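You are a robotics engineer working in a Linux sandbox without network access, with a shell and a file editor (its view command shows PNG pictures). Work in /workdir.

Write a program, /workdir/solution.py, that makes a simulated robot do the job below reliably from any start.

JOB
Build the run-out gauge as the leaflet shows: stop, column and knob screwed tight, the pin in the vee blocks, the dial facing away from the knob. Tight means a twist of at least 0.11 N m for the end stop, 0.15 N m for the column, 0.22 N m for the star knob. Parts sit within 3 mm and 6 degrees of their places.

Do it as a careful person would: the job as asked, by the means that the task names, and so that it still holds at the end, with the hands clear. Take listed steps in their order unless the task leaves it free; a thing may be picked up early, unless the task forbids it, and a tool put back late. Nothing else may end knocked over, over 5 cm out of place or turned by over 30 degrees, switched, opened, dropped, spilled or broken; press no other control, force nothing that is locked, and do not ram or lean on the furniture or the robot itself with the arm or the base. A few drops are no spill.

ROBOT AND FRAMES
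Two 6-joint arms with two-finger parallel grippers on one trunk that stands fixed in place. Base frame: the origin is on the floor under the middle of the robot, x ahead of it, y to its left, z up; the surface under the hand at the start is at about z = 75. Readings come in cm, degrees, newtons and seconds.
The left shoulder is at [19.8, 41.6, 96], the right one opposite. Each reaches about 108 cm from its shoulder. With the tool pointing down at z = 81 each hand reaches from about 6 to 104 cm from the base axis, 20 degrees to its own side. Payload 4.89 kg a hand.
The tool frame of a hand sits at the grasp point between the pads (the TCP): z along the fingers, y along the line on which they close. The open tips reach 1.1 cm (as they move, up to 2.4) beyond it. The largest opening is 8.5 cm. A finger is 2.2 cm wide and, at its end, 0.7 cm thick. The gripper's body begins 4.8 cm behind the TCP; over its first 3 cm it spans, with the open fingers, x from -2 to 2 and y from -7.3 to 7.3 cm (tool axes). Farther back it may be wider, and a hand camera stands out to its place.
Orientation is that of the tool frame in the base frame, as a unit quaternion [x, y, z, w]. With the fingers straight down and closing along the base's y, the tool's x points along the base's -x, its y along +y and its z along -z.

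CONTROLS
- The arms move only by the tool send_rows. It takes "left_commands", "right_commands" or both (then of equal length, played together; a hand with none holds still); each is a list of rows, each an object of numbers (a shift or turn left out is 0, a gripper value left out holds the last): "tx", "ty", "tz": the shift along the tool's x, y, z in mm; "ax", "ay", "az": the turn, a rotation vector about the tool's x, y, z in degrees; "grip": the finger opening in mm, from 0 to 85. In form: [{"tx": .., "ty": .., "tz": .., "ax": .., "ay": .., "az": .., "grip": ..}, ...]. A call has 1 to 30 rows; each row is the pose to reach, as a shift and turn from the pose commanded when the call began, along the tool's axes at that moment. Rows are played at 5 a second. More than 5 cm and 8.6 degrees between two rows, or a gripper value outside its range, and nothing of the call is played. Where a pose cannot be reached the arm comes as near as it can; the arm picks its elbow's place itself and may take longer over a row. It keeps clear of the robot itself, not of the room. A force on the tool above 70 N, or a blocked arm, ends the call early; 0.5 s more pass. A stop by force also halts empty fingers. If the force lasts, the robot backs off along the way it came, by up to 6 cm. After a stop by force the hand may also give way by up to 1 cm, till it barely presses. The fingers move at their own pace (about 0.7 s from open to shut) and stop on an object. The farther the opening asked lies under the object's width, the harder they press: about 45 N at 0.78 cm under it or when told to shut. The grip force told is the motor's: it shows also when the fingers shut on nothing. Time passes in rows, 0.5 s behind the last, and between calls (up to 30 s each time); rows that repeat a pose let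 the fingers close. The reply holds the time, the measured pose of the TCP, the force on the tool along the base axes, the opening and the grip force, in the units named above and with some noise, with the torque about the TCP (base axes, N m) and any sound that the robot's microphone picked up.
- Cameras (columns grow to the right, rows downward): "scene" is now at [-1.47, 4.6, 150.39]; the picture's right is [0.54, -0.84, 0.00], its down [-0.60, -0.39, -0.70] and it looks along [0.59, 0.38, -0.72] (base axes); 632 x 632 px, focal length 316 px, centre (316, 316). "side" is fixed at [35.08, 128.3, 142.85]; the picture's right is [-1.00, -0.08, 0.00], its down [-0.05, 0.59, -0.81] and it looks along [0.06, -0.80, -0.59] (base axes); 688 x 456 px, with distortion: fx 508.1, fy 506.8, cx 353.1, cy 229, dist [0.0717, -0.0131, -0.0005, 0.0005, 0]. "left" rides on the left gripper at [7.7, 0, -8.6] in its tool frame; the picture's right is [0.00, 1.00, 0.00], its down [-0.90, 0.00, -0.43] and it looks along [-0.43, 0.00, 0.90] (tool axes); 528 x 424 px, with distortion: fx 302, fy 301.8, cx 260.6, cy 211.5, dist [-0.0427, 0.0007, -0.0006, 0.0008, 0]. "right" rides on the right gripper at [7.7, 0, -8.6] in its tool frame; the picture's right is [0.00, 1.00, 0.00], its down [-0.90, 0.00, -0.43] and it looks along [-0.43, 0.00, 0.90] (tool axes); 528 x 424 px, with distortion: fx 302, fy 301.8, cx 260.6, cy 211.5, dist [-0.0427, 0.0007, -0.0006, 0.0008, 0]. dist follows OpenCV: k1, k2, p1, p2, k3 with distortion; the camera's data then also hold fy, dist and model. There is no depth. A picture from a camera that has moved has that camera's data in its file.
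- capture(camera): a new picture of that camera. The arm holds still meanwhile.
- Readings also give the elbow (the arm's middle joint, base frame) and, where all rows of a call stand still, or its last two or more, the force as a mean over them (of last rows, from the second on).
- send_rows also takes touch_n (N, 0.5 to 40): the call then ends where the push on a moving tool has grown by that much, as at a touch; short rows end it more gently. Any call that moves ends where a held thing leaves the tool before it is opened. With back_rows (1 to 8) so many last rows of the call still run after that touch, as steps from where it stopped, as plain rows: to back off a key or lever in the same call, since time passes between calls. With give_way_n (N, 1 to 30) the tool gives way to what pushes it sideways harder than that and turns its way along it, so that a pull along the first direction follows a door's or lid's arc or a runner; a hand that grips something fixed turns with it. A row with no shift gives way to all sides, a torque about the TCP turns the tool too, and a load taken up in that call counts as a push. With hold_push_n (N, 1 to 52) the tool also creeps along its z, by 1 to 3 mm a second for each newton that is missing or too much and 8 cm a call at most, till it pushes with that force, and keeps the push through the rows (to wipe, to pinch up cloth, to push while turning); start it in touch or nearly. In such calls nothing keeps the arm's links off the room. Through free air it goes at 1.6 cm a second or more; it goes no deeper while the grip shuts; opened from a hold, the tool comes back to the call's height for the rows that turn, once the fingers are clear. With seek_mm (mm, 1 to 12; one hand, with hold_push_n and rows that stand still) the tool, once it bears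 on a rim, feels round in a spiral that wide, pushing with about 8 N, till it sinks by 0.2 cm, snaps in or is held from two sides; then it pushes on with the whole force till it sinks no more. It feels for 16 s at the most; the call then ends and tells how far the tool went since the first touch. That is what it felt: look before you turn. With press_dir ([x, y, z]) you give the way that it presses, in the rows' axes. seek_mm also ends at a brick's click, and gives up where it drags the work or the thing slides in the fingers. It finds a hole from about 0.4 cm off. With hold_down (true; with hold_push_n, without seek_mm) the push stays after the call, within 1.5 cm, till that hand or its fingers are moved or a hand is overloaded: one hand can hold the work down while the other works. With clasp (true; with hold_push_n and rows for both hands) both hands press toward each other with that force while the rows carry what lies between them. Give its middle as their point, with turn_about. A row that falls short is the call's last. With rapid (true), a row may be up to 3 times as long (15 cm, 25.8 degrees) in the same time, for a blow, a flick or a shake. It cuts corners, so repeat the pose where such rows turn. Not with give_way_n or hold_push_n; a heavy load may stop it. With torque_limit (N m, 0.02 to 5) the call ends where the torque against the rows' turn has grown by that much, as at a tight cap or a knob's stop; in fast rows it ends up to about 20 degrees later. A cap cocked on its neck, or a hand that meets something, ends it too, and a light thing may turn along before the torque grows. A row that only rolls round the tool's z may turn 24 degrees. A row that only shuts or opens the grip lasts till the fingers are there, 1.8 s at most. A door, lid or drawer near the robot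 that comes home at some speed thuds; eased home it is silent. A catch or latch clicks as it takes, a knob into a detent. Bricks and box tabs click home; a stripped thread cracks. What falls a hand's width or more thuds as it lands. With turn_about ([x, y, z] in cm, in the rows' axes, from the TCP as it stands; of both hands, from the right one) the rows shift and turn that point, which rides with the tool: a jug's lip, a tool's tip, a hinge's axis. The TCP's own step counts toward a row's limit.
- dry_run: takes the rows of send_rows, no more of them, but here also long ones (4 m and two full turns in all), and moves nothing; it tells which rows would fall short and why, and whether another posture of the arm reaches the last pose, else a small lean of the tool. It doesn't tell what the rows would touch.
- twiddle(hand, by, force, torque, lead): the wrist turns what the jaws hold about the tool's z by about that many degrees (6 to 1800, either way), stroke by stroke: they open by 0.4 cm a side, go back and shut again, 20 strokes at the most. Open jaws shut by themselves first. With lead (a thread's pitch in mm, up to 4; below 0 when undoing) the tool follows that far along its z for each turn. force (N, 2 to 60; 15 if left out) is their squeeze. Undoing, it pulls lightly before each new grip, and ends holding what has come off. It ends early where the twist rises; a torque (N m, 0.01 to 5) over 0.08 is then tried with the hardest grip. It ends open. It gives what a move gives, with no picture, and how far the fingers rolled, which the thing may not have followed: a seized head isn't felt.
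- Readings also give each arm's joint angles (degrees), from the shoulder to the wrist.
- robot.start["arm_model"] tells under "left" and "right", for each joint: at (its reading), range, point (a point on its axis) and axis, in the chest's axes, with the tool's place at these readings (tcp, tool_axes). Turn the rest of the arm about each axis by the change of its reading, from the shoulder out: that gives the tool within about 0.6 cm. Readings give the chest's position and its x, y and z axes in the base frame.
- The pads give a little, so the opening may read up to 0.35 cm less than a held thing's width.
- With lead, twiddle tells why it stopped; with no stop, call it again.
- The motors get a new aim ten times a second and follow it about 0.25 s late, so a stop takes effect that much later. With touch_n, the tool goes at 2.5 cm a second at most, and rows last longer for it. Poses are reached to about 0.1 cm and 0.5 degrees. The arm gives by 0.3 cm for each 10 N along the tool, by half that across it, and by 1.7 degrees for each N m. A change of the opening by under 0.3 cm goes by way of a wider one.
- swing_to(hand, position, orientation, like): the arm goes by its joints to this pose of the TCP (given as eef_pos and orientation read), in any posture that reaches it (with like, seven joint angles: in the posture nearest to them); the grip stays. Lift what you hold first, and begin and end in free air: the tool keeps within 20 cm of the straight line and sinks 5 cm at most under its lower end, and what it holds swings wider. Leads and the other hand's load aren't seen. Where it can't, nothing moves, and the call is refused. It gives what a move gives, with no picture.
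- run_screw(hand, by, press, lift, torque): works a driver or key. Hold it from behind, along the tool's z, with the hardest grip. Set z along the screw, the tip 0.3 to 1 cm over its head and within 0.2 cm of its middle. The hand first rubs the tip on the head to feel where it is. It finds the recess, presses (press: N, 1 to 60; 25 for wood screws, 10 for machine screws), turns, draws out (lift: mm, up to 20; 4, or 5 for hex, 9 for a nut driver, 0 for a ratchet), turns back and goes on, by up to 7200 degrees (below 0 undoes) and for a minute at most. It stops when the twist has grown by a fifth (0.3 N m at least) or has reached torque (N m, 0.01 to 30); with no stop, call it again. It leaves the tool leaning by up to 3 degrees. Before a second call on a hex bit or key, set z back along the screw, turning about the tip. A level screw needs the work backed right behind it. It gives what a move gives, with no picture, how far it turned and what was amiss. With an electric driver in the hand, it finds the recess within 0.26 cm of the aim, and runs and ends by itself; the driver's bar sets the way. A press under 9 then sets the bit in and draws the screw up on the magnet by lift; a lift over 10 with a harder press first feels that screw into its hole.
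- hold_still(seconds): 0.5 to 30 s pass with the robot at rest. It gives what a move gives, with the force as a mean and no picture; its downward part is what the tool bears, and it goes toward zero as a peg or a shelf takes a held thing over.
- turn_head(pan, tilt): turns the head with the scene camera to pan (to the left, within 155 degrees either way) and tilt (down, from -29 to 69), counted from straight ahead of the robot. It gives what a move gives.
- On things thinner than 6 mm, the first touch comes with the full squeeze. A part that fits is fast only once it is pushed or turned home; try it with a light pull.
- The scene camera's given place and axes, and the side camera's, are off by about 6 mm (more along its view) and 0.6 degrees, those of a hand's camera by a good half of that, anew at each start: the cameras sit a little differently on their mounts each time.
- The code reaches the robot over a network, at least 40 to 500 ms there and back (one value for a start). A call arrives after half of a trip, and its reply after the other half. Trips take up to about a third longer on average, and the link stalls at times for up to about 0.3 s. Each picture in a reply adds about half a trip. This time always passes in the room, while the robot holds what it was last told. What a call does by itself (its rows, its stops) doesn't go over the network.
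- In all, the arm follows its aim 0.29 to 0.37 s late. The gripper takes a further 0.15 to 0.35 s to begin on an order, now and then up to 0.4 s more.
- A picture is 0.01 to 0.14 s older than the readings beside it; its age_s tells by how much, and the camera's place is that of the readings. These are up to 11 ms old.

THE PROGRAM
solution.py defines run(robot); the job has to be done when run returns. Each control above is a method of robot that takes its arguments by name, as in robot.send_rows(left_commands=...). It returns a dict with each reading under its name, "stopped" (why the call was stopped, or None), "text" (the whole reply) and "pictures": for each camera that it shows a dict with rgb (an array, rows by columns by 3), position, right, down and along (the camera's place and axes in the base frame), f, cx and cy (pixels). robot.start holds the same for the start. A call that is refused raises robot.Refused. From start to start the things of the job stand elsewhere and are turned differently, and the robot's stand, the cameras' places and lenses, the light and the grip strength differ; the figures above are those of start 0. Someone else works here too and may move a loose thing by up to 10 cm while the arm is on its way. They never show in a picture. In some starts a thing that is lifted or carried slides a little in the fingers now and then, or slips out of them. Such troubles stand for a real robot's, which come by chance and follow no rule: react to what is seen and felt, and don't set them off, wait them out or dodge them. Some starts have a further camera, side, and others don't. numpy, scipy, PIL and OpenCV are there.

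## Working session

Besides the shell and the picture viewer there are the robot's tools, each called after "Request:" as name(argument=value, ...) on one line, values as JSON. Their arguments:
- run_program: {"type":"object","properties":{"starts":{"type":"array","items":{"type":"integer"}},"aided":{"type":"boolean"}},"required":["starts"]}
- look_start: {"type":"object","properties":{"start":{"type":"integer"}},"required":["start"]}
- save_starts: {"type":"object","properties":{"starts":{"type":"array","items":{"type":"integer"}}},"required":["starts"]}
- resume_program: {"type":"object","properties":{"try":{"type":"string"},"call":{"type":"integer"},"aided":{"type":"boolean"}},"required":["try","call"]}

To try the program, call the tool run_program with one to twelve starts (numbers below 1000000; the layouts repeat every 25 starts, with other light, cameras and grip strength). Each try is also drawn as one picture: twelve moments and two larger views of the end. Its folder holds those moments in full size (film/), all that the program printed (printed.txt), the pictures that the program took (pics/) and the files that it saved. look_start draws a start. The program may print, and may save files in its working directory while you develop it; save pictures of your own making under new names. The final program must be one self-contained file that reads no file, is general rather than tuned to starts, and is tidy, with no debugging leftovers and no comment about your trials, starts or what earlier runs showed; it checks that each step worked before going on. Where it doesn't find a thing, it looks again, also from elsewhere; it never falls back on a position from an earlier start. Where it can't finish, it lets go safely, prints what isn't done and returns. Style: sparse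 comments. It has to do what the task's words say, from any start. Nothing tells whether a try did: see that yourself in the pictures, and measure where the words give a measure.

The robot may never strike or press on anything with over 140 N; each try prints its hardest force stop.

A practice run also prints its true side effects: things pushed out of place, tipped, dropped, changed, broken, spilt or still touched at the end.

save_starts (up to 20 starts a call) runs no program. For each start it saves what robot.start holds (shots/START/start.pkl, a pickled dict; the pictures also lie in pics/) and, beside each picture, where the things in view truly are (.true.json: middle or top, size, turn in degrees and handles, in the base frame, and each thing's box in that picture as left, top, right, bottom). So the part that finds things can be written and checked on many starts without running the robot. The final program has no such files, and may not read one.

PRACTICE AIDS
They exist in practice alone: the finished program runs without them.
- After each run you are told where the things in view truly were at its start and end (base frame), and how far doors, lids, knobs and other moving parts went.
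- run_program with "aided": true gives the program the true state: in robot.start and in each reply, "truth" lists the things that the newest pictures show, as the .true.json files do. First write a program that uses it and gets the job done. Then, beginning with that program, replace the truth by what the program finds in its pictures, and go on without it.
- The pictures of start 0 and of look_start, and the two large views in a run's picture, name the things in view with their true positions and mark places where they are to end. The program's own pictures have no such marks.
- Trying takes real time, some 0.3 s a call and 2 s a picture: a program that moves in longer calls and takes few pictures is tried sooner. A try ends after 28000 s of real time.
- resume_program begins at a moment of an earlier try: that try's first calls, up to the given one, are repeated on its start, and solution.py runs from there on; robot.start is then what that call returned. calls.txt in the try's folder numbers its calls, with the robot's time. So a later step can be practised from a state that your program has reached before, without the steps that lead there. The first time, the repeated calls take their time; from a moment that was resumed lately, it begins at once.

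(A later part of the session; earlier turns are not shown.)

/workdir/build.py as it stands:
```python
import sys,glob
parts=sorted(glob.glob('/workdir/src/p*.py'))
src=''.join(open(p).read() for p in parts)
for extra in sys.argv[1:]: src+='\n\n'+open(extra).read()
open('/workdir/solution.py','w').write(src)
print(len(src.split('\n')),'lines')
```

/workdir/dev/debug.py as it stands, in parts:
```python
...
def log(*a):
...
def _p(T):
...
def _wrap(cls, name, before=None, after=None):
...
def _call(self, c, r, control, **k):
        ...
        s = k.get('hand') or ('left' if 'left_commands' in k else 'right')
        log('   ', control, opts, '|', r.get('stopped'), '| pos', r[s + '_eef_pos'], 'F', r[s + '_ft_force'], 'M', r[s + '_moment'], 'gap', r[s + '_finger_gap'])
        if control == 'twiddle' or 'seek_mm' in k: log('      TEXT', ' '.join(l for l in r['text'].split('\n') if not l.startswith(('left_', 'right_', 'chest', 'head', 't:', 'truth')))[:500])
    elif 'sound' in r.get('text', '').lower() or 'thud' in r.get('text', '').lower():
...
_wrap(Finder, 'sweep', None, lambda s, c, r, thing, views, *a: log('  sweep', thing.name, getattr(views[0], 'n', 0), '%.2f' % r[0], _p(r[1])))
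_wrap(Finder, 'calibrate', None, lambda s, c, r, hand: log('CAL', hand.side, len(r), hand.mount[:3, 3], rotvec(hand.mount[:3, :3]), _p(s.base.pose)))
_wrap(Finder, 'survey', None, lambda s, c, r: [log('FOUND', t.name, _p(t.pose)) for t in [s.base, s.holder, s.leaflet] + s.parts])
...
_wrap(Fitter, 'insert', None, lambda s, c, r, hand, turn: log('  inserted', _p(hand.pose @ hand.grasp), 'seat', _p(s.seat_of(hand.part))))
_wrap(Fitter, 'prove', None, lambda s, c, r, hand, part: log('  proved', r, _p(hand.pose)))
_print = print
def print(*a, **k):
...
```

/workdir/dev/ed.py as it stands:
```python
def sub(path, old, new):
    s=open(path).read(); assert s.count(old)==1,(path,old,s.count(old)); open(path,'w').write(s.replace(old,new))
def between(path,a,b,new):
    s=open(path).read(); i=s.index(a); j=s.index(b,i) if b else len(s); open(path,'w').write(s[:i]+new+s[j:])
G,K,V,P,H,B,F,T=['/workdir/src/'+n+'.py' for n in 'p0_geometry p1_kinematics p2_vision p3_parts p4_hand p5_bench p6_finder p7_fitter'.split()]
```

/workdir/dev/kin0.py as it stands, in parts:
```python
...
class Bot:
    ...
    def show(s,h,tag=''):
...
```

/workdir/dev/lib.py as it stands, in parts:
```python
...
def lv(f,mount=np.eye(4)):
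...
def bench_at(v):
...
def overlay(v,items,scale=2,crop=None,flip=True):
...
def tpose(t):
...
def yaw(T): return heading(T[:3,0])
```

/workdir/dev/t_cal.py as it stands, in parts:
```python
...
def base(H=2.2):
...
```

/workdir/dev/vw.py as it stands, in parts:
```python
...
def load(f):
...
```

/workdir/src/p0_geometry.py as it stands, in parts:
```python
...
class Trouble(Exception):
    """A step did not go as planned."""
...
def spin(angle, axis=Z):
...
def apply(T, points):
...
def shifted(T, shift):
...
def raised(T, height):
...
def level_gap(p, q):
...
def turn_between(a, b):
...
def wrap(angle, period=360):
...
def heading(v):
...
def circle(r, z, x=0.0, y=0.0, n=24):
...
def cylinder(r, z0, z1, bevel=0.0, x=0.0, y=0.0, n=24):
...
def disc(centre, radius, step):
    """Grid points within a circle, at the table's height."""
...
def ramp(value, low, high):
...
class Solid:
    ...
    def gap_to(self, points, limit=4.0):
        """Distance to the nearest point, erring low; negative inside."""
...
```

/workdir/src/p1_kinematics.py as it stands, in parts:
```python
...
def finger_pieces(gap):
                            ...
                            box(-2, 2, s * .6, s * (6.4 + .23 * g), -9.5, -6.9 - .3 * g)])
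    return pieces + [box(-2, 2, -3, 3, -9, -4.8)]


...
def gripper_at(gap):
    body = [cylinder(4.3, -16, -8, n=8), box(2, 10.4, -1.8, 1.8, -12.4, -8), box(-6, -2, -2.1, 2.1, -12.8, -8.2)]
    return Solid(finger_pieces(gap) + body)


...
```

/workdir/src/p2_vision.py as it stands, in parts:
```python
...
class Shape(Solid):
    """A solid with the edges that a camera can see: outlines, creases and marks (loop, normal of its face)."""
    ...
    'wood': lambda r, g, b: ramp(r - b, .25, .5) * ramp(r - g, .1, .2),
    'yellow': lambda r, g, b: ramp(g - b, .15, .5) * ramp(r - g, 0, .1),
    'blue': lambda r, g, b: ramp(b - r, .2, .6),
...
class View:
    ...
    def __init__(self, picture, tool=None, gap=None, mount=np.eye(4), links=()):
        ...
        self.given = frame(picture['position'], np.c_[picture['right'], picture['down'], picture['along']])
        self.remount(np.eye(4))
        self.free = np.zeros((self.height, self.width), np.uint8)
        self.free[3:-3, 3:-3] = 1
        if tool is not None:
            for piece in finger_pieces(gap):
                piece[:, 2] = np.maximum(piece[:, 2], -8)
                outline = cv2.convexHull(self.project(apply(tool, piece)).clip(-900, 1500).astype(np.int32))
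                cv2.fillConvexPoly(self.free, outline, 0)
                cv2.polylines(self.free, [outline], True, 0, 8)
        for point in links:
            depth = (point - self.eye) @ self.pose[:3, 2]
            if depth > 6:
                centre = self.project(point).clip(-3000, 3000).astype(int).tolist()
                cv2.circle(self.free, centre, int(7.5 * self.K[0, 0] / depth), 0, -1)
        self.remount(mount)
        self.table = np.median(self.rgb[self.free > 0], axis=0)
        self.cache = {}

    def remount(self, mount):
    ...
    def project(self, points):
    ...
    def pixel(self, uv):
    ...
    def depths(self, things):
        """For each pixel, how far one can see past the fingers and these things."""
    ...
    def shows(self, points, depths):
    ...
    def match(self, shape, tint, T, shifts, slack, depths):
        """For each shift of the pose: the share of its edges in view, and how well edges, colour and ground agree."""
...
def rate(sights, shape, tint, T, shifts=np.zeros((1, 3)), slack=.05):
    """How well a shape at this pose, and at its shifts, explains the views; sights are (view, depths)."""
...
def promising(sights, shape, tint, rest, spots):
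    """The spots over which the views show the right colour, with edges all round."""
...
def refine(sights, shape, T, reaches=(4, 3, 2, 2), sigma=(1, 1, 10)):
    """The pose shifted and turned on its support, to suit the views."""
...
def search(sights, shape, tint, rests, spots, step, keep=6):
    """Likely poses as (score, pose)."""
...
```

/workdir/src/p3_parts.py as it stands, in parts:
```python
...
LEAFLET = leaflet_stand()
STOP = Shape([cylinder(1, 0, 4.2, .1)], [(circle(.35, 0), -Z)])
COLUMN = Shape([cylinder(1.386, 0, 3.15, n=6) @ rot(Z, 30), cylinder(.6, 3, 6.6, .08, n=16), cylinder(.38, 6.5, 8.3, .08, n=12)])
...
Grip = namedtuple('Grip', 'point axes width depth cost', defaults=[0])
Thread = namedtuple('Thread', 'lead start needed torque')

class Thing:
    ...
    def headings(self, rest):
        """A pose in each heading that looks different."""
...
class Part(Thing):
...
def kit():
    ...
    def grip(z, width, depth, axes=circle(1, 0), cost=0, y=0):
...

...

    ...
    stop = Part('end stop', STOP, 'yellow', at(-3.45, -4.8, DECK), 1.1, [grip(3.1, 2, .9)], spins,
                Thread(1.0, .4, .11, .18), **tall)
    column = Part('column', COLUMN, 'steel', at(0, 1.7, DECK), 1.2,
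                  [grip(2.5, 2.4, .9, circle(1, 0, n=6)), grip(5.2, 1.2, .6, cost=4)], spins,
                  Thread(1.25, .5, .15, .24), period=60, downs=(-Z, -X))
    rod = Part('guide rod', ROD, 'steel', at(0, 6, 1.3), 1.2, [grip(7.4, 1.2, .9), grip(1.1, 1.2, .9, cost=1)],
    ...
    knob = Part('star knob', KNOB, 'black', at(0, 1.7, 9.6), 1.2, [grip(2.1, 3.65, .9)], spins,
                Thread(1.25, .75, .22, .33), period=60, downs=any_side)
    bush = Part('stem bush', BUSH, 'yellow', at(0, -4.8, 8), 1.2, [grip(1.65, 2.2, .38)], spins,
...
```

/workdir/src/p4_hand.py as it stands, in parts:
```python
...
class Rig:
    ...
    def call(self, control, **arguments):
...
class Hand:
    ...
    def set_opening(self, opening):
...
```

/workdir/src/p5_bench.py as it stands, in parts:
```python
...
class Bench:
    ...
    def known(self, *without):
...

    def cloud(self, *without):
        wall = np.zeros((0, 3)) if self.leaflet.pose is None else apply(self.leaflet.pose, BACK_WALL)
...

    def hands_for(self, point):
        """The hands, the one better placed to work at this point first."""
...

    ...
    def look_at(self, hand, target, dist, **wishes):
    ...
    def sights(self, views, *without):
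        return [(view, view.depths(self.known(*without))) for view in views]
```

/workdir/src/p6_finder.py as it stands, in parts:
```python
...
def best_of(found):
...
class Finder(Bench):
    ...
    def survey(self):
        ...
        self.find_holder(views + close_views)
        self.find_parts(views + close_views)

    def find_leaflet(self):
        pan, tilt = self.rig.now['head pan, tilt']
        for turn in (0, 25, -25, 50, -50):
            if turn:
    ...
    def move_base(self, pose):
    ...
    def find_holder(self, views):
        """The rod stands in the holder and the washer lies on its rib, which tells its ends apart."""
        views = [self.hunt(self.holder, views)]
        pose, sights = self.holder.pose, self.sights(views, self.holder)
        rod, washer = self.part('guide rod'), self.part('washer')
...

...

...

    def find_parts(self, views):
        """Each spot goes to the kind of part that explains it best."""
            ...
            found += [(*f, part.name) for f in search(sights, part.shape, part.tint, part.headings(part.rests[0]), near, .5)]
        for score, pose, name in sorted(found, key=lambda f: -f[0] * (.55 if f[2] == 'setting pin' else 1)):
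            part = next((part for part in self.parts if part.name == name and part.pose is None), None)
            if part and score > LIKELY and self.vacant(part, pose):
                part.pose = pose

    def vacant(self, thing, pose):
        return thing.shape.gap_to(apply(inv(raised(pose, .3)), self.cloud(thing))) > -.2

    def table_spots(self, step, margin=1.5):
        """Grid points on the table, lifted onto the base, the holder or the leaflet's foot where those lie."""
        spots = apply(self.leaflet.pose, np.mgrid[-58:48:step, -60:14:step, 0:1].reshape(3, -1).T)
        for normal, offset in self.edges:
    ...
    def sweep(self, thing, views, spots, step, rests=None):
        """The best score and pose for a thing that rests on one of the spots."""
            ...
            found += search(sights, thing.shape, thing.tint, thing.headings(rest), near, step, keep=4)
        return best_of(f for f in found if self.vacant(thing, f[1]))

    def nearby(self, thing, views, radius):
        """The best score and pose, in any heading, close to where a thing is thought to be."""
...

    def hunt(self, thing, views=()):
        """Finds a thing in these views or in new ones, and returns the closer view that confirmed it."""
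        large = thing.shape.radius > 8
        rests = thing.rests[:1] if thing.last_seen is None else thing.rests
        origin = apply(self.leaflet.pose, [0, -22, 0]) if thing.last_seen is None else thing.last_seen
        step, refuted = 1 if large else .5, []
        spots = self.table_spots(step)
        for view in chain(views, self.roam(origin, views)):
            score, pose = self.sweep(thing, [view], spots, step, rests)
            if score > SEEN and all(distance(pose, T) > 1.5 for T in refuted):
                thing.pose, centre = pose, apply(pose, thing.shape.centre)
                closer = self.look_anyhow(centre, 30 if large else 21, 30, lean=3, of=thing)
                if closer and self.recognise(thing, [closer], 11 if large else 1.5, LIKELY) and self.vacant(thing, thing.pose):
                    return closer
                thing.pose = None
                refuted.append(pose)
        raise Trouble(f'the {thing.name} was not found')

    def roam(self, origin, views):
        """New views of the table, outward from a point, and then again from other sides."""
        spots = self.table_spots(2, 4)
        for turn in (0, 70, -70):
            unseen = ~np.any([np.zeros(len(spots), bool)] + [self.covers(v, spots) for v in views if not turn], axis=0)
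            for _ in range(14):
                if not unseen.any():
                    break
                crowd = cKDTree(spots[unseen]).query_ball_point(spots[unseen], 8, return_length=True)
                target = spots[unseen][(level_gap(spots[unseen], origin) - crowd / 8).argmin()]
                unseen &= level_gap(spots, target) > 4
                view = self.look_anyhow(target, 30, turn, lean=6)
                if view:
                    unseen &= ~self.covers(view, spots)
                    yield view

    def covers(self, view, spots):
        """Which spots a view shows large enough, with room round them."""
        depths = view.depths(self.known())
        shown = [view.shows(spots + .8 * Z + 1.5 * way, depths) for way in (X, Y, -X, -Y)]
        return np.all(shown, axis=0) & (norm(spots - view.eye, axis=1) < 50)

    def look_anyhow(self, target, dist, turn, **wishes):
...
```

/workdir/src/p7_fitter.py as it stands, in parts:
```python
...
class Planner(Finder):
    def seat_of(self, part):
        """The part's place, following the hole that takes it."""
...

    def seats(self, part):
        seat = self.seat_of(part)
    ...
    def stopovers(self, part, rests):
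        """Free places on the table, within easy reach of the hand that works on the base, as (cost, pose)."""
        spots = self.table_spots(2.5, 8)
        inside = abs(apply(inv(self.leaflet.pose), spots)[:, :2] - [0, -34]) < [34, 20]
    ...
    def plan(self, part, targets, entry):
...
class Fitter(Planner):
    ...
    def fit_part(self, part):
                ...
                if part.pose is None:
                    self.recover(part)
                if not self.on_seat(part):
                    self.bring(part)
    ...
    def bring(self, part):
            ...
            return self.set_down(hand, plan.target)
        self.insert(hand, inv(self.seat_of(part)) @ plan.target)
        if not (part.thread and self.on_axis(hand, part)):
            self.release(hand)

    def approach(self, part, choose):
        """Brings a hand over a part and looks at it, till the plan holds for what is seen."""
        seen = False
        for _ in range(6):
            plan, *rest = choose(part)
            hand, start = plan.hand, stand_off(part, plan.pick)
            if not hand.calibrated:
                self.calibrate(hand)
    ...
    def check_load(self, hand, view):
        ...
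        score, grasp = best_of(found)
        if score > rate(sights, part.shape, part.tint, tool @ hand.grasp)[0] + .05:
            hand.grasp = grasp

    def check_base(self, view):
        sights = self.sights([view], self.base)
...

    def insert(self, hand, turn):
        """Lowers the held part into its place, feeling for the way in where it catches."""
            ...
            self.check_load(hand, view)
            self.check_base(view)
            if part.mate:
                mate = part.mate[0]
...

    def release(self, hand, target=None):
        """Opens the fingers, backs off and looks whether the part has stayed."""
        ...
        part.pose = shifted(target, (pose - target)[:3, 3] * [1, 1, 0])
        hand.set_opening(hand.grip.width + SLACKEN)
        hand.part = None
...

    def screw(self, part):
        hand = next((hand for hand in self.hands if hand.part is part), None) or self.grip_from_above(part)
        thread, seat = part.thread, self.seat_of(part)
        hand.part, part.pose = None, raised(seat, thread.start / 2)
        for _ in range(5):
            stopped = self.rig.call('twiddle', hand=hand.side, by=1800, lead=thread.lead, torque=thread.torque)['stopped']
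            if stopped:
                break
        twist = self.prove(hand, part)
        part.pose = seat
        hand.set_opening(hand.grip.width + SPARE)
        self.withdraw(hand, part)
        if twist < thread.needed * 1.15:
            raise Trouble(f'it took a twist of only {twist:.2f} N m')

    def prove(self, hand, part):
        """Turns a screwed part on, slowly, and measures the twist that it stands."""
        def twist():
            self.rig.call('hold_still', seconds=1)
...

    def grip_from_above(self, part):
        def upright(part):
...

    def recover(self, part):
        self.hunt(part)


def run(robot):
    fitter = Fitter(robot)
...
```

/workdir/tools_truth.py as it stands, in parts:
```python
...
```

```bash
cd /workdir && cat > dev/found.py <<'E'
# compare FOUND lines with the truth
exec(open('/workdir/dev/lib.py').read())
import re
for d in sorted(glob.glob(f'/workdir/runs/{sys.argv[1]}_start*')):
    s=int(d.split('start')[1]); TL=truth(s%25); out=[]
    for l in open(d+'/log.txt'):
        m=re.search(r'FOUND (.*) (None|\((\S+) (\S+) (\S+) y(\S+))',l)
        if not m: continue
        n=m[1]; c=[t for t in TL if t['name'].endswith(n)]
        if m[2]=='None': out.append(n+':None'); continue
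        if not c: continue
        p=np.array([float(m[3]),float(m[4])]); t=min(c,key=lambda t:norm(tpose(t)[:2,3]-p)); e=norm(tpose(t)[:2,3]-p)
        per={'base':360,'vee block':180,'gauge arm':360,'dial indicator':360,'column':60,'star knob':60,'parts holder':360}.get(n)
        a=wrap(float(m[6])-t['yaw'],per) if per else 0
        if e>.25 or abs(a)>4: out.append('%s:%.1f/%.0f'%(n,e,a))
    print(s,out)
E
python3 dev/found.py 012; python3 dev/show.py 012_start1 18 23 -z
```

```text
0 ['dial indicator:0.1/-8']
1 ['leaflet:0.5/0']
2 ['end stop:0.3/0', 'column:0.3/1', 'vee block:0.3/-1', 'setting pin:0.4/0', 'thick spacer:0.3/0', 'thin spacer:0.4/0', 'gauge arm:0.3/-1', 'star knob:0.4/0', 'dial indicator:0.4/-4']
4 ['vee block:52.7/76', 'setting pin:21.6/0', 'dial indicator:0.1/177']
5 []
7 ['setting pin:0.3/0']
```

View /workdir/pics/show.png

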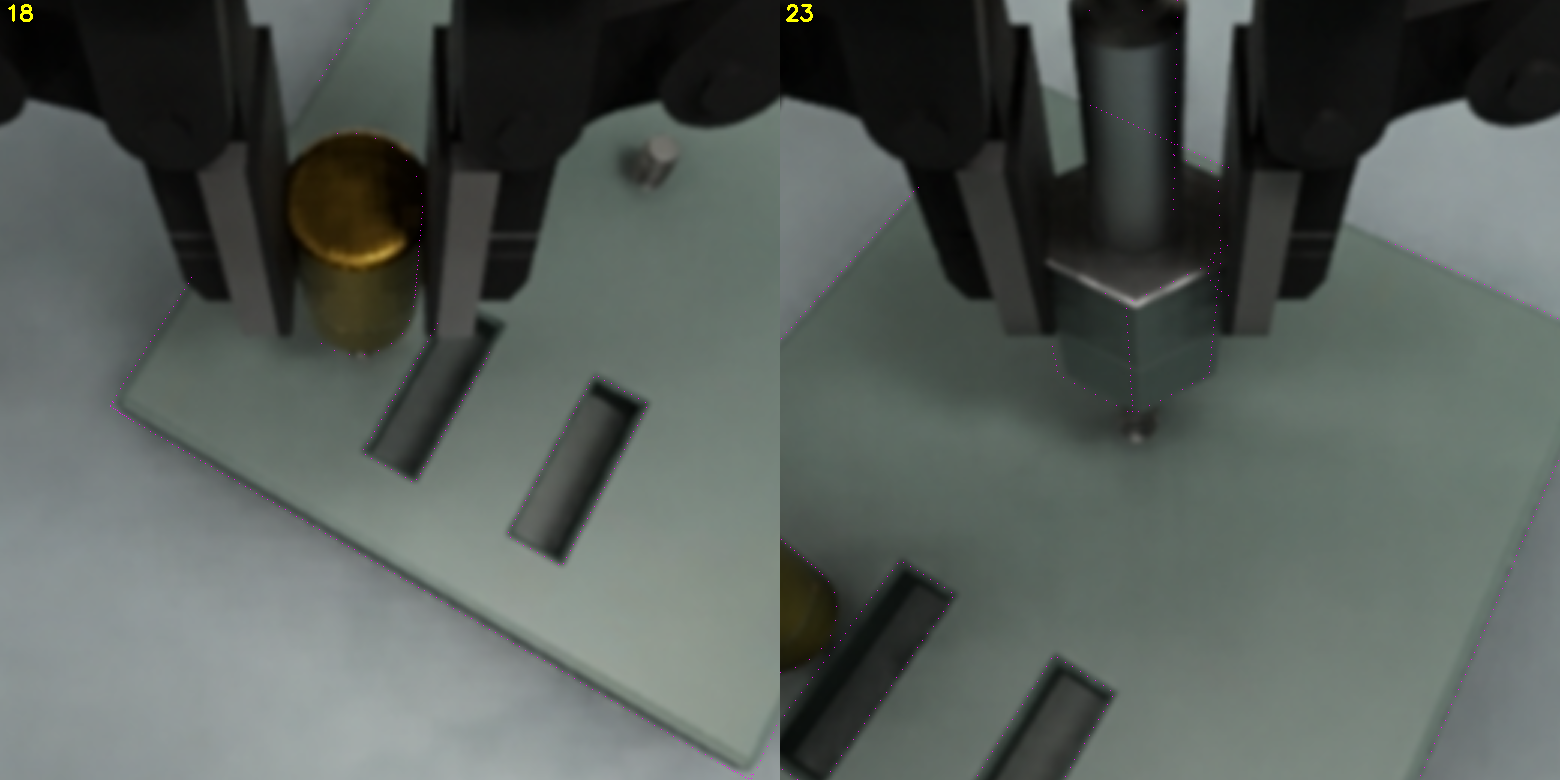

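```bash
cd /workdir && python3 - <<'E'
exec(open('dev/ed.py').read())
sub(V,"""        self.remount(np.eye(4))
        self.free""","""        self.remount(mount)
        self.free""")
sub(V,"""        self.remount(mount)
        self.table""","""        self.table""")
sub(V,"cv2.polylines(self.free, [outline], True, 0, 8)","cv2.polylines(self.free, [outline], True, 0, 16 if (mount == np.eye(4)).all() else 3)")
E
cat > dev/t_x.py <<'E'
exec(open('/workdir/dev/lib.py').read())
ims=[]
for r,n in (('012_start1',18),('012_start1',23),('012_start2',18),('012_start2',17)):
    v=lv(f'runs/{r}/v{n:03d}.pkl'); f=bench_at(v)
    im=overlay(v,[(t.shape,t.pose) for t in f.known(f.leaflet)],2,flip=False)
    m=cv2.resize(v.free,None,fx=2,fy=2,interpolation=0); c,_=cv2.findContours(m,cv2.RETR_LIST,cv2.CHAIN_APPROX_NONE); cv2.drawContours(im,c,-1,(0,255,0),1)
    ims.append(im[250:,130:930][::-1,::-1])
cv2.imwrite('pics/show.png',np.vstack([np.hstack(ims[:2]),np.hstack(ims[2:])])[...,::-1])
E
python3 dev/t_x.py
```

```text
(no output)
```

View /workdir/pics/show.png

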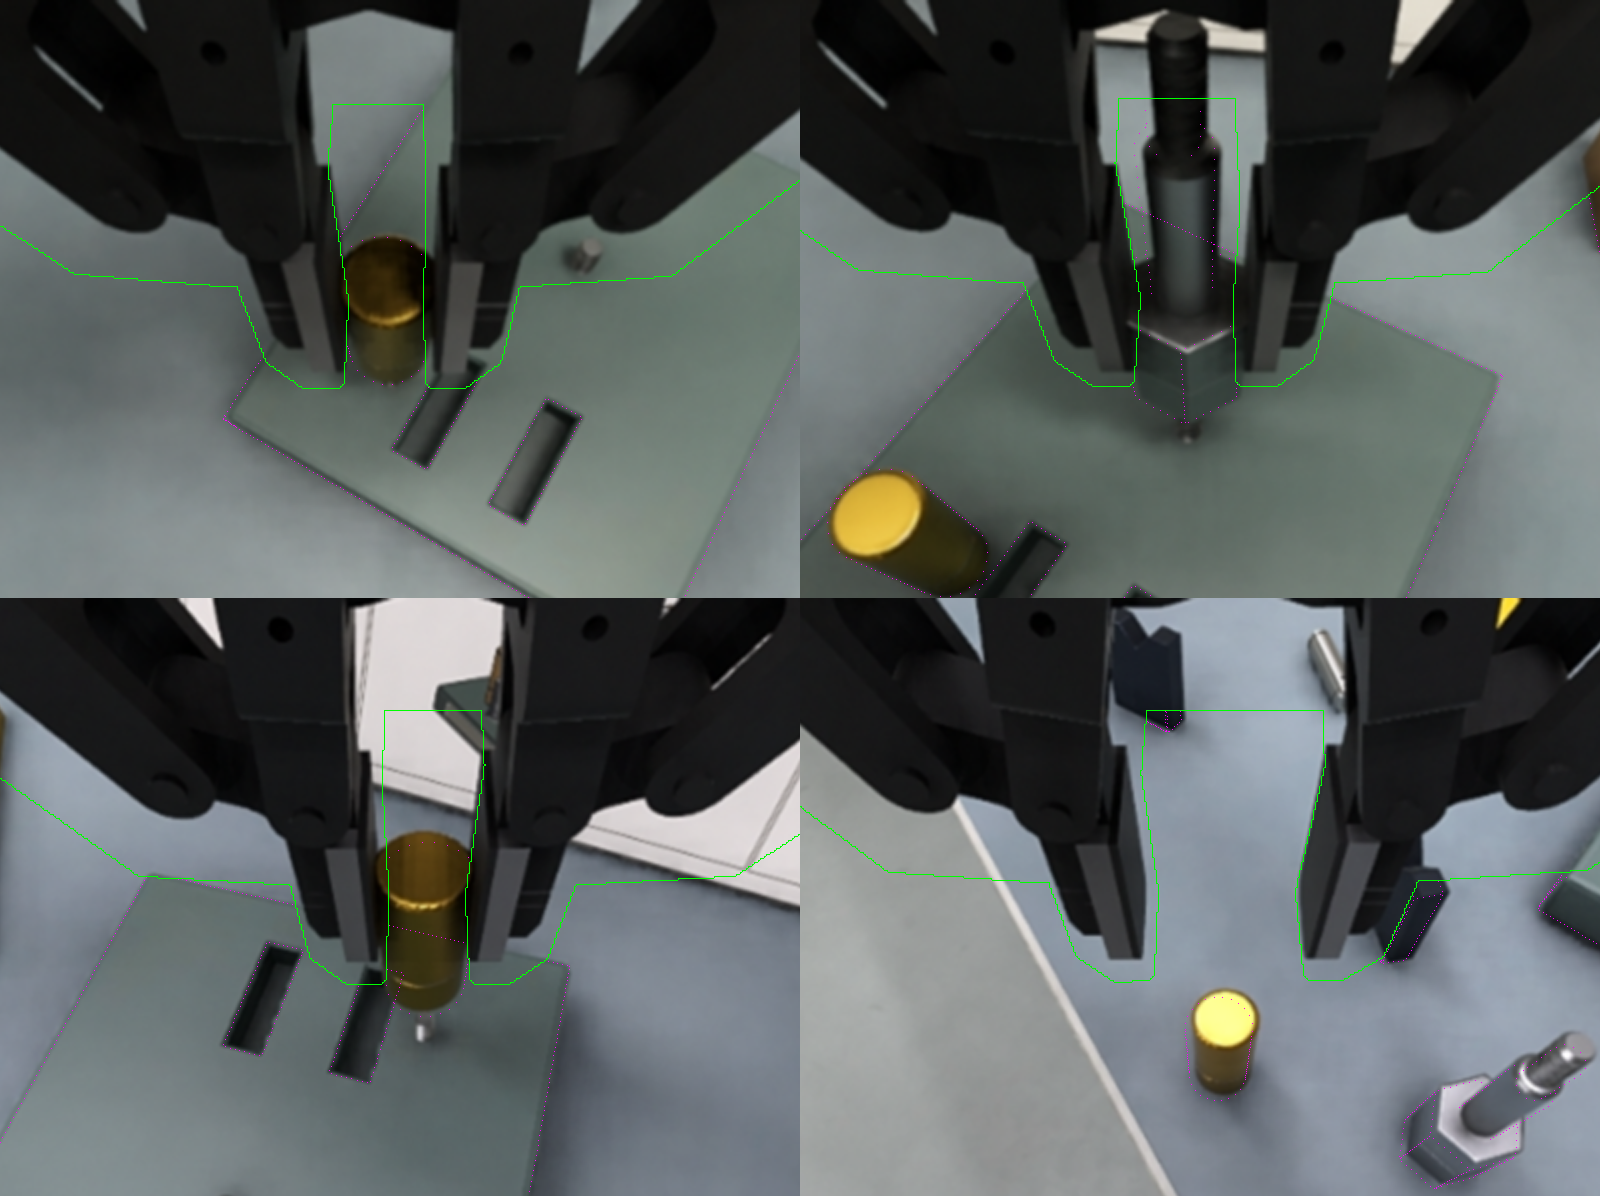

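```bash
cd /workdir && python3 - <<'E'
exec(open('dev/ed.py').read())
sub(K,"    return pieces + [box(-2, 2, -3, 3, -9, -4.8)]\n","    return pieces\n")
sub(K,"""    body = [cylinder(4.3, -16, -8, n=8), box(2, 10.4, -1.8, 1.8, -12.4, -8), box(-6, -2, -2.1, 2.1, -12.8, -8.2)]
""","""    body = [box(-2, 2, -3, 3, -9, -4.8), cylinder(4.3, -16, -8, n=8),
            box(2, 10.4, -1.8, 1.8, -12.4, -8), box(-6, -2, -2.1, 2.1, -12.8, -8.2)]
""")
sub(V,"""        if tool is not None:
            for piece""","""        if tool is not None:
            self.free[-14:] = 0
            for piece""")
sub(P,"STOP = Shape([cylinder(1, 0, 4.2, .1)], [(circle(.35, 0), -Z)])","STOP = Shape([cylinder(1, 0, 4.2, .1)], [(circle(.35, 0), -Z), (circle(.96, 4.17), Z)])")
between(T,"    def screw(self, part):","    def grip_from_above",'''    def screw(self, part):
        """Turns a part down till the wrist feels the twist. A weak grip slips first, so the last goes ask less."""
        hand = next((hand for hand in self.hands if hand.part is part), None) or self.grip_from_above(part)
        thread, seat = part.thread, self.seat_of(part)
        hand.part, part.pose = None, raised(seat, thread.start / 2)
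        goes = int(thread.start * 10 / thread.lead / 2.9) + 1
        for torque in [1.6 * thread.needed] * goes + [1.25 * thread.needed] * 2:
            stopped = self.rig.call('twiddle', hand=hand.side, by=1800, lead=thread.lead, torque=torque)['stopped']
            if stopped:
                break
        tight = 'rose to the torque' in (stopped or '')
        part.pose = seat if tight else part.pose
        hand.set_opening(hand.grip.width + SPARE)
        self.withdraw(hand, part)
        if not tight:
            raise Trouble(stopped or 'it did not get tight')

''')
sub(P,"Thread = namedtuple('Thread', 'lead start needed torque')","Thread = namedtuple('Thread', 'lead start needed')")
sub(P,".11, .18)",".11)"); sub(P,".15, .24)",".15)"); sub(P,".22, .33)",".22)")
sub(T,"""        self.insert(hand, inv(self.seat_of(part)) @ plan.target)
        if not (part.thread and self.on_axis(hand, part)):
            self.release(hand)
""","""        self.insert(hand, inv(self.seat_of(part)) @ plan.target)
        part.pose = self.settled(part, hand.pose @ hand.grasp)
        if not (part.thread and self.on_axis(hand, part)):
            self.release(hand, part.pose)

    def settled(self, part, pose):
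        \"\"\"How a part that has gone into its place at this pose comes to rest.\"\"\"
        seat = self.seat_of(part)
        rest = min((seat @ S for S in part.turns), key=lambda T: turn_between(T, pose))
        return raised(rest, part.thread.start if part.thread else 0)
""")
between(T,"    def release(self, hand, target=None):","        hand.set_opening(hand.grip.width + SLACKEN)",'''    def release(self, hand, target):
        """Opens the fingers, backs off and looks whether the part has stayed."""
        part = hand.part
        part.pose = shifted(target, (hand.pose @ hand.grasp - target)[:3, 3] * [1, 1, 0])
''')
sub(T,"""        if score > rate(sights, part.shape, part.tint, tool @ hand.grasp)[0] + .05:""","""        if score > rate(sights, part.shape, part.tint, tool @ hand.grasp)[0] + .12:""")
sub('dev/debug.py',"_wrap(Fitter, 'prove', None, lambda s, c, r, hand, part: log('  proved', r, _p(hand.pose)))\n","")
sub('dev/debug.py',"'|', r.get('stopped'), '| pos'","'|', (r.get('stopped') or '').split('; the comm')[0].replace('the force on the tool changed by as much as was asked', 'TOUCH').replace(' hand)', ')').replace('stopped in ', ''), '| pos'")
sub('dev/debug.py',"'chest', 'head', 't:', 'truth')))[:500]","'chest', 'head', 't:', 'truth', 'stopped', 'left joints', 'right joints')))[:300]")
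E
cat > dev/col.py <<'E'
exec(open('/workdir/dev/lib.py').read())
import collections
D=collections.defaultdict(list)
for fn in sorted(glob.glob('runs/'+sys.argv[1]+'_start*/v*.pkl')):
    v=lv(fn); f=bench_at(v)
    if not v.truth: continue
    logs=np.log((cv2.GaussianBlur(v.rgb,(0,0),.8)+6)/(v.table+6)).reshape(-1,3)
    for t in f.known(f.leaflet):
        c=apply(t.pose,t.shape.centre)
        if not any(o['name'].endswith(t.name) and norm(c-o['centre'])<(.3 if t.shape not in (BASE,DIAL) else 1) for o in v.truth): continue
        P=apply(t.pose,t.shape.inner); P=P[v.shows(P,v.depths(f.known(t)))]
        if len(P)>10: D[t.name].append(logs[v.pixel(v.project(P))])
pickle.dump(D,open('/tmp/col.pkl','wb'))
for n,L in D.items():
    A=np.vstack(L); r,g,b=A.T; q=lambda x:np.percentile(x,[5,25,50,75,95])
    print('%-14s'%n,len(L),'g',q(g),'r-g',q(r-g),'g-b',q(g-b))
E
python3 dev/col.py 012
```

```text
base           165 g [-0.85 -0.34 -0.22 -0.13  0.01] r-g [-0.08 -0.06 -0.04 -0.02  0.02] g-b [0.05 0.06 0.07 0.07 0.09]
parts holder   12 g [-0.74 -0.36 -0.07  0.06  0.21] r-g [0.23 0.28 0.31 0.33 0.37] g-b [0.27 0.39 0.43 0.47 0.53]
end stop       135 g [-1.97 -1.01 -0.73 -0.05  0.5 ] r-g [0.07 0.18 0.27 0.32 0.36] g-b [0.37 0.67 0.93 1.08 1.21]
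vee block      37 g [-1.73 -1.61 -1.5  -1.3  -0.75] r-g [-0.12 -0.09 -0.07 -0.03 -0.01] g-b [-0.15 -0.12 -0.1  -0.07 -0.03]
setting pin    10 g [-0.69 -0.55 -0.31 -0.    0.25] r-g [0.   0.03 0.06 0.07 0.08] g-b [0.02 0.05 0.06 0.07 0.09]
star knob      10 g [-0.74 -0.58 -0.48 -0.4  -0.35] r-g [0.06 0.07 0.08 0.08 0.08] g-b [0.   0.01 0.01 0.02 0.03]
guide rod      30 g [-0.79 -0.4  -0.27 -0.22 -0.16] r-g [0.04 0.08 0.25 0.3  0.35] g-b [0.04 0.09 0.33 0.45 0.5 ]
thin spacer    3 g [-2.46 -1.97 -1.77 -1.62 -1.2 ] r-g [0.85 1.38 1.58 1.65 1.77] g-b [0.03 0.12 0.23 0.26 0.32]
stem bush      76 g [-1.26 -0.7  -0.49  0.02  0.44] r-g [0.07 0.26 0.28 0.36 0.56] g-b [-0.03  0.71  1.02  1.11  1.9 ]
dial indicator 29 g [0.29 0.47 0.51 0.56 0.64] r-g [0.04 0.05 0.07 0.08 0.09] g-b [-0.05 -0.03 -0.01  0.07  0.08]
washer         9 g [-0.64 -0.36 -0.2   0.13  0.55] r-g [0.05 0.07 0.08 0.14 0.28] g-b [0.   0.04 0.07 0.14 0.35]
column         39 g [-0.98 -0.8  -0.66 -0.49 -0.09] r-g [-0.07 -0.01  0.02  0.06  0.07] g-b [0.   0.04 0.06 0.07 0.09]
thick spacer   52 g [-2.03 -1.46 -1.13 -0.78 -0.18] r-g [-0.85 -0.76 -0.68 -0.64 -0.4 ] g-b [-1.1  -0.81 -0.76 -0.67 -0.52]
gauge arm      11 g [-0.52  0.13  0.23  0.26  0.4 ] r-g [0.17 0.2  0.23 0.25 0.31] g-b [1.02 1.23 1.37 1.55 1.71]
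```

```bash
cd /workdir && python3 - <<'E'
exec(open('dev/ed.py').read())
sub(V,"ramp(g - b, .15, .5) * ramp(r - g, 0, .1)","ramp(g - b - 1.2 * (r - g), .1, .3) * ramp(r - g, 0, .1)")
E
grep FOUND runs/012_start4/log.txt; cat > dev/t_x.py <<'E'
exec(open('/workdir/dev/lib.py').read())
f=bench_at(lv('runs/012_start4/v017.pkl')); m=lv('runs/012_start4/v017.pkl').pose
mount=pickle.load(open('runs/012_start4/v017.pkl','rb'))[3]
ims=[]
for n in range(1,7):
    v=lv(f'runs/012_start4/v{n:03d}.pkl'); v.remount(mount)
    ims.append(overlay(v,[(t.shape,t.pose) for t in f.known(f.leaflet)],1))
cv2.imwrite('pics/show.png',np.vstack([np.hstack(ims[:3]),np.hstack(ims[3:])])[...,::-1])
E
python3 dev/t_x.py
```

```text
  57    136 FOUND base (39.66 46.39 75.14 y-95.5 t0.0)
  57    136 FOUND parts holder (45.56 20.06 75.00 y-85.6 t0.0)
  57    136 FOUND leaflet (74.67 44.95 75.00 y-88.3 t0.0)
  57    136 FOUND end stop (26.22 57.09 75.00 y3.4 t0.0)
  57    136 FOUND column (47.73 64.06 75.00 y12.2 t0.0)
  57    136 FOUND guide rod (45.13 25.54 75.40 y-85.6 t0.0)
  57    136 FOUND vee block (35.72 78.69 75.00 y9.2 t0.0)
  57    136 FOUND vee block (87.42 68.61 75.00 y84.9 t0.0)
  57    136 FOUND setting pin (23.71 75.54 75.60 y89.3 t90.0)
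  57    136 FOUND thick spacer (28.49 26.50 75.00 y-1.5 t0.0)
  57    136 FOUND thin spacer (60.90 24.81 75.00 y0.3 t0.0)
  57    136 FOUND gauge arm (59.25 75.74 75.00 y-119.2 t0.0)
  57    136 FOUND washer (45.50 20.76 80.20 y-85.6 t0.0)
  57    136 FOUND star knob (25.97 47.37 75.00 y16.5 t0.0)
  57    136 FOUND stem bush (55.44 27.82 75.00 y-0.4 t0.0)
  57    136 FOUND dial indicator (28.10 17.69 75.00 y-64.7 t0.0)
```

View /workdir/pics/show.png

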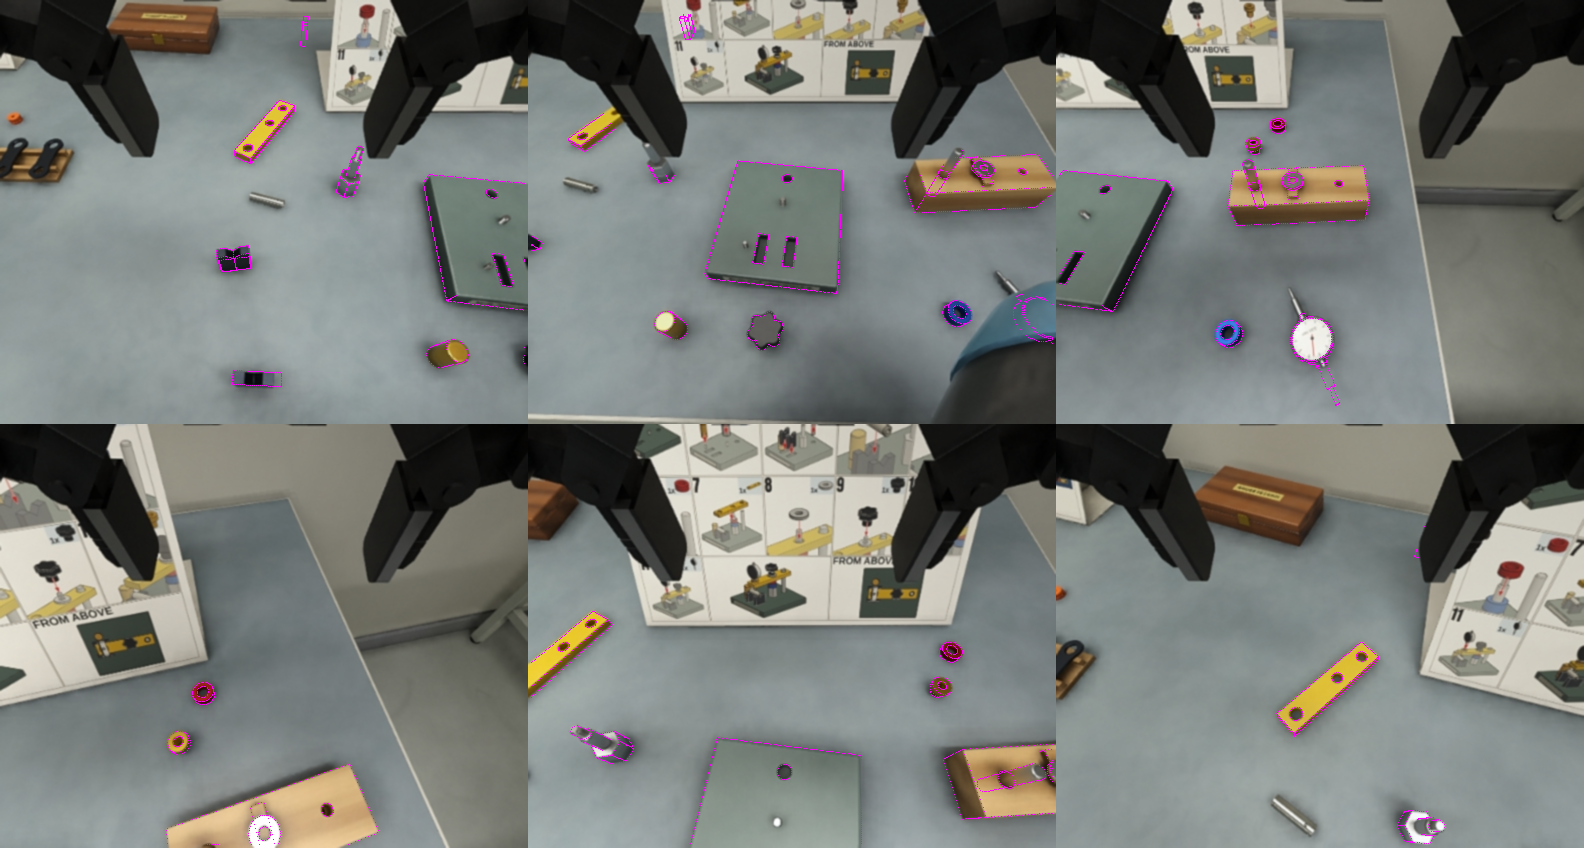

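```bash
cd /workdir && cat > dev/t_x.py <<'E'
exec(open('/workdir/dev/lib.py').read())
R='012_start4'
f=bench_at(lv(f'runs/{R}/v017.pkl')); mount=pickle.load(open(f'runs/{R}/v017.pkl','rb'))[3]
V=[lv(f'runs/{R}/v{n:03d}.pkl',) for n in range(1,17)]
for v in V: v.remount(mount)
for p in f.parts:
    if p.name not in ('guide rod','washer'): p.pose=None
S=f.sights(V); spots=f.table_spots(.5); spots=spots[spots[:,2]<TABLE+1]
for n in ('vee block','setting pin','dial indicator'):
    p=f.part(n); near=promising(S,p.shape,p.tint,p.rests[0],spots); print(n,len(near))
    for sc,T in search(S,p.shape,p.tint,p.headings(p.rests[0]),near,.5): print('  %.2f'%sc,T[:3,3],'%.0f'%yaw(T),[(k+1,*np.round([x[0] for x in v.match(p.shape,p.tint,T,np.zeros((1,3)),.05,D)],2).tolist()) for k,(v,D) in enumerate(S) if v.match(p.shape,p.tint,T,np.zeros((1,3)),.05,D)[0][0]>.1])
    for t in truth(4):
        if t['name']==n:
            T=tpose(t); T=T@spin(90) if 0 else T; print('  true %.2f'%rate(S,p.shape,p.tint,refine(S,p.shape,T))[0],T[:3,3],level_gap(near,T[:3,3]).min())
E
time python3 dev/t_x.py
```

```text
vee block 1470
  0.38 [35.72 78.69 75.  ] 9 [(1, 1.0, 0.41), (2, 0.14, 0.02), (7, 0.52, 0.3)]
  0.19 [23.63 76.71 75.  ] 3 [(1, 1.0, 0.19)]
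  0.14 [23.5  75.74 75.  ] 176 [(1, 1.0, 0.14)]
  0.41 [35.72 78.69 75.  ] -171 [(1, 1.0, 0.43), (2, 0.17, 0.15), (7, 0.53, 0.35)]
  0.11 [47.1  62.99 75.  ] 4 [(1, 1.0, 0.02), (2, 0.48, 0.16), (5, 1.0, 0.13), (6, 0.78, 0.02), (7, 1.0, 0.09), (11, 0.23, 0.0), (13, 1.0, 0.2), (14, 1.0, 0.17), (15, 0.17, 0.0)]
  0.09 [36.38 77.49 75.  ] 99 [(1, 1.0, 0.07), (2, 0.42, 0.12), (7, 0.45, 0.15)]
  true 0.38 [35.7 78.7 75. ] 0.1272882218036243
  true 0.29 [23.5 75.8 75. ] 0.2950431021743482
setting pin 4672
  0.38 [45.23 75.22 75.6 ] -106 [(1, 1.0, 0.16), (2, 1.0, 0.29), (6, 1.0, 0.6), (13, 1.0, 0.46)]
  0.38 [45.23 75.22 75.6 ] 74 [(1, 1.0, 0.17), (2, 1.0, 0.32), (6, 1.0, 0.56), (13, 1.0, 0.49)]
  0.00 [66.69 26.55 75.9 ] -89 []
  0.00 [66.68 26.55 75.9 ] 91 []
  0.25 [64.75 63.2  75.9 ] 92 [(1, 0.97, 0.25), (2, 0.45, 0.18), (3, 0.3, 0.46), (5, 0.8, 0.27), (6, 0.59, 0.24), (7, 0.94, 0.28), (13, 0.95, 0.21)]
  0.48 [23.71 75.54 75.6 ] 89 [(1, 1.0, 0.48)]
  true 0.39 [45.3 75.2 75.6] 0.1009113527805062
dial indicator 2069
  0.26 [28.11 17.67 75.  ] 119 [(2, 0.77, 0.0), (3, 1.0, 0.36), (16, 0.59, 0.39)]
  0.12 [66.46 26.67 75.3 ] 179 [(2, 0.16, 0.06), (3, 0.42, 0.12), (4, 0.39, 0.12), (5, 0.36, 0.07), (16, 0.42, 0.17)]
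  0.13 [65.76 38.54 75.3 ] -9 [(1, 0.62, 0.09), (2, 0.72, 0.16), (3, 0.23, 0.01), (4, 0.75, 0.09), (5, 0.7, 0.22), (7, 0.53, 0.12), (11, 0.72, 0.12), (16, 0.3, 0.02)]
  0.26 [28.12 17.69 75.  ] -51 [(2, 0.45, 0.0), (3, 1.0, 0.3), (16, 0.27, 0.51)]
  0.14 [65.78 38.53 75.3 ] -166 [(1, 0.45, 0.11), (2, 0.73, 0.15), (4, 0.7, 0.1), (5, 0.75, 0.18), (7, 0.12, 0.25), (9, 0.25, 0.01), (11, 0.5, 0.16), (13, 0.14, 0.02)]
  0.10 [65.51 54.63 75.3 ] -164 [(1, 0.19, 0.01), (2, 0.67, 0.09), (3, 0.41, 0.01), (5, 0.66, 0.13), (6, 0.72, 0.08), (7, 0.66, 0.18), (11, 0.17, 0.07), (13, 0.19, 0.01)]
  true 0.25 [28.15 17.68 75.  ] 1.3027053574443161
real	1m2.063s
user	0m58.459s
sys	0m1.868s
```

```bash
cd /workdir && python3 - <<'E'
exec(open('dev/ed.py').read())
sub(V,"cv2.circle(self.free, centre, int(7.5 * self.K[0, 0] / depth), 0, -1)","cv2.circle(self.free, centre, int(8 * self.K[0, 0] * norm(point - self.eye) / depth ** 2), 0, -1)")
sub(V,"if depth > 6:","if depth > .6 * norm(point - self.eye):")
between(B,"    def cloud(self","    def hands_for",'''    def loose(self):
        held = [hand.part for hand in self.hands]
        return [part for part in self.parts if not part.fitted and part not in held]

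    def cloud(self, *without):
        wall = np.zeros((0, 3)) if self.leaflet.pose is None else apply(self.leaflet.pose, BACK_WALL)
        return np.vstack([wall] + [apply(t.pose, t.shape.cloud) for t in self.known(*without)])

    def seat_of(self, part):
        """The part's place, following the hole that takes it."""
        seat = self.base.pose @ part.seat
        if part.mate and part.mate[0].fitted:
            mate, hole = part.mate
            seat = shifted(seat, (apply(mate.pose, hole) - apply(self.base.pose @ mate.seat, hole)) * [1, 1, 0])
        return seat

''')
sub(B,"view.depths(self.known(*without))) for view in views]","view.depths(self.known(*without, *self.loose()))) for view in views]")
between(T,"    def seat_of(self","    def seats(","")
sub(F,"""        self.find_parts(views + close_views)
""","""        self.find_parts(views + close_views)
        for part in self.parts:
            if part.pose is None:
                self.hunt(part, views)
""")
sub(F,"""        views = [self.hunt(self.holder, views)]
""","""        views = self.hunt(self.holder, views)
""")
between(F,"        for score, pose, name in sorted(found","    def table_spots",'''        for score, pose, name in sorted(found, key=lambda f: -f[0] * (.55 if f[2] == 'setting pin' else 1)):
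            part = next((part for part in self.parts if part.name == name and part.pose is None), None)
            if part and score > LIKELY and not self.clashes(part, pose):
                part.pose = pose

    def clashes(self, thing, pose, *without):
        """The things that would be in the way of one at this pose."""
        to_thing = inv(raised(pose, .3))
        return [t for t in self.known(thing, *without) if thing.shape.gap_to(apply(to_thing @ t.pose, t.shape.cloud)) < -.2]

''')
sub(F,"if self.vacant(thing, f[1]))","if not self.clashes(thing, f[1], *self.loose()))")
between(F,"    def hunt(self","    def roam(",'''    def hunt(self, thing, views=()):
        """Finds a thing in these views or in new ones, and returns the closer views that confirmed it."""
        rests = thing.rests[:1] if thing.last_seen is None else thing.rests
        origin = apply(self.leaflet.pose, [0, -22, 0]) if thing.last_seen is None else thing.last_seen
        if thing.last_seen is not None and (closer := self.inspect(thing, origin, rests)):
            return closer
        step = 1 if thing.shape.radius > 8 else .5
        spots = self.table_spots(step)
        for view in chain(views, self.roam(origin, views)):
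            for _ in range(3):
                score, pose = self.sweep(thing, [view], spots, step, rests)
                if score < SEEN:
                    break
                centre = apply(pose, thing.shape.centre)
                if closer := self.inspect(thing, centre, rests):
                    return closer
                spots = spots[level_gap(spots, centre) > 3]
        raise Trouble(f'the {thing.name} was not found')

    def inspect(self, thing, point, rests):
        """Looks at a point from two sides; if the thing is there, notes its pose and returns the views."""
        large = thing.shape.radius > 8
        point = np.r_[point[:2], min(point[2], TABLE + 7)]
        views = [self.look_anyhow(point, 30 if large else 22, turn, lean=3, of=thing) for turn in (40, -40)]
        views, step = [view for view in views if view], 1 if large else .35
        spots = self.table_spots(step)
        found = [self.sweep(thing, views, spots[level_gap(spots, point) < (11 if large else 5)], step, rests)]
        if not large and level_gap(point, self.seat_of(thing)[:3, 3]) < 6:
            found.append(self.over_seat(thing, views))
        score, pose = best_of(found)
        if score < LIKELY:
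            return None
        rivals = [part for part in self.clashes(thing, pose) if part in self.loose()]
        if any(part.name == thing.name or self.nearby(part, views, 1)[0] > score for part in rivals):
            return None
        for part in rivals:
            part.pose = None
        thing.pose = pose
        return views

    def over_seat(self, part, views):
        """The best score and pose for a part that is in its place or caught above it."""
        sights, lifts = self.sights(views, part), np.outer(np.arange(0, part.entry + .1, .1), Z)
        found = []
        for T in [self.seat_of(part) @ S for S in part.turns[:24 if part.period else 1]]:
            scores = rate(sights, part.shape, part.tint, T, lifts, .12)
            found.append((scores.max(), shifted(T, lifts[scores.argmax()])))
        pose = refine(sights, part.shape, best_of(found)[1], sigma=(.1, .1, 5))
        return rate(sights, part.shape, part.tint, pose)[0], pose

''')
sub(T,"""                    self.recover(part)
""","""                    self.hunt(part)
""")
sub(T,"""

    def recover(self, part):
        self.hunt(part)
""","\n")
between(T,"    def check_base(self, view):","    def insert(",'''    def check_base(self, hand, view):
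        """Whether the base is still where it was; if not, it is found anew."""
        sights = self.sights([view], self.base)
        pose = refine(sights, BASE, self.base.pose, sigma=(.3, .3, 2))
        score, new_score = (rate(sights, BASE, 'green', T)[0] for T in (self.base.pose, pose))
        if new_score > score + .08:
            self.move_base(pose)
        if max(score, new_score) > SEEN:
            return True
        centre = self.base.pose[:3, 3]
        views = [self.look_at(hand, centre, 32, yaw=heading(centre - hand.root) + turn, lean=14) for turn in (35, -35)]
        views = [view for view in views if view]
        stand, self.base.pose = self.base.pose, None
        spots = disc(centre, 12, .5)
        score, pose = best_of(search([(view, view.depths([])) for view in views], BASE, 'green', self.base.headings(np.eye(4)), spots, .5, 4))
        self.base.pose = stand
        if score < SEEN:
            raise Trouble('the base was not found again')
        self.move_base(pose)
        return False

''')
sub(T,"""            self.check_base(view)
""","""            if not self.check_base(hand, view):
                continue
""")
sub(T,"""        stand, self.base.pose = self.base.pose, None
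        spots = disc(centre, 12, .5)
        score, pose = best_of(search([(view, view.depths([])) for view in views], BASE, 'green', self.base.headings(np.eye(4)), spots, .5, 4))
        self.base.pose = stand
""","""        sights = [(view, view.depths([self.leaflet, self.holder])) for view in views]
        score, pose = best_of(search(sights, BASE, 'green', self.base.headings(np.eye(4)), disc(centre, 12, .5), .5, 4))
""")
sub('dev/debug.py',"_wrap(Finder, 'calibrate'","""_wrap(Finder, 'over_seat', None, lambda s, c, r, thing, views: log('  over_seat', thing.name, '%.2f' % r[0], _p(r[1])))
_wrap(Finder, 'inspect', None, lambda s, c, r, thing, point, rests: log('  inspect', thing.name, point, bool(r), _p(thing.pose)))
_wrap(Fitter, 'check_base', None, lambda s, c, r, hand, view: log('  base score %.2f' % rate(s.sights([view], s.base), BASE, 'green', s.base.pose)[0], r))
_wrap(Finder, 'calibrate'""")
E
grep -n "vacant" src/*.py; python3 build.py dev/debug.py; python3 -m pyflakes solution.py 2>&1 | head
```

```text
1746 lines
python3.13: No module named pyflakes
```

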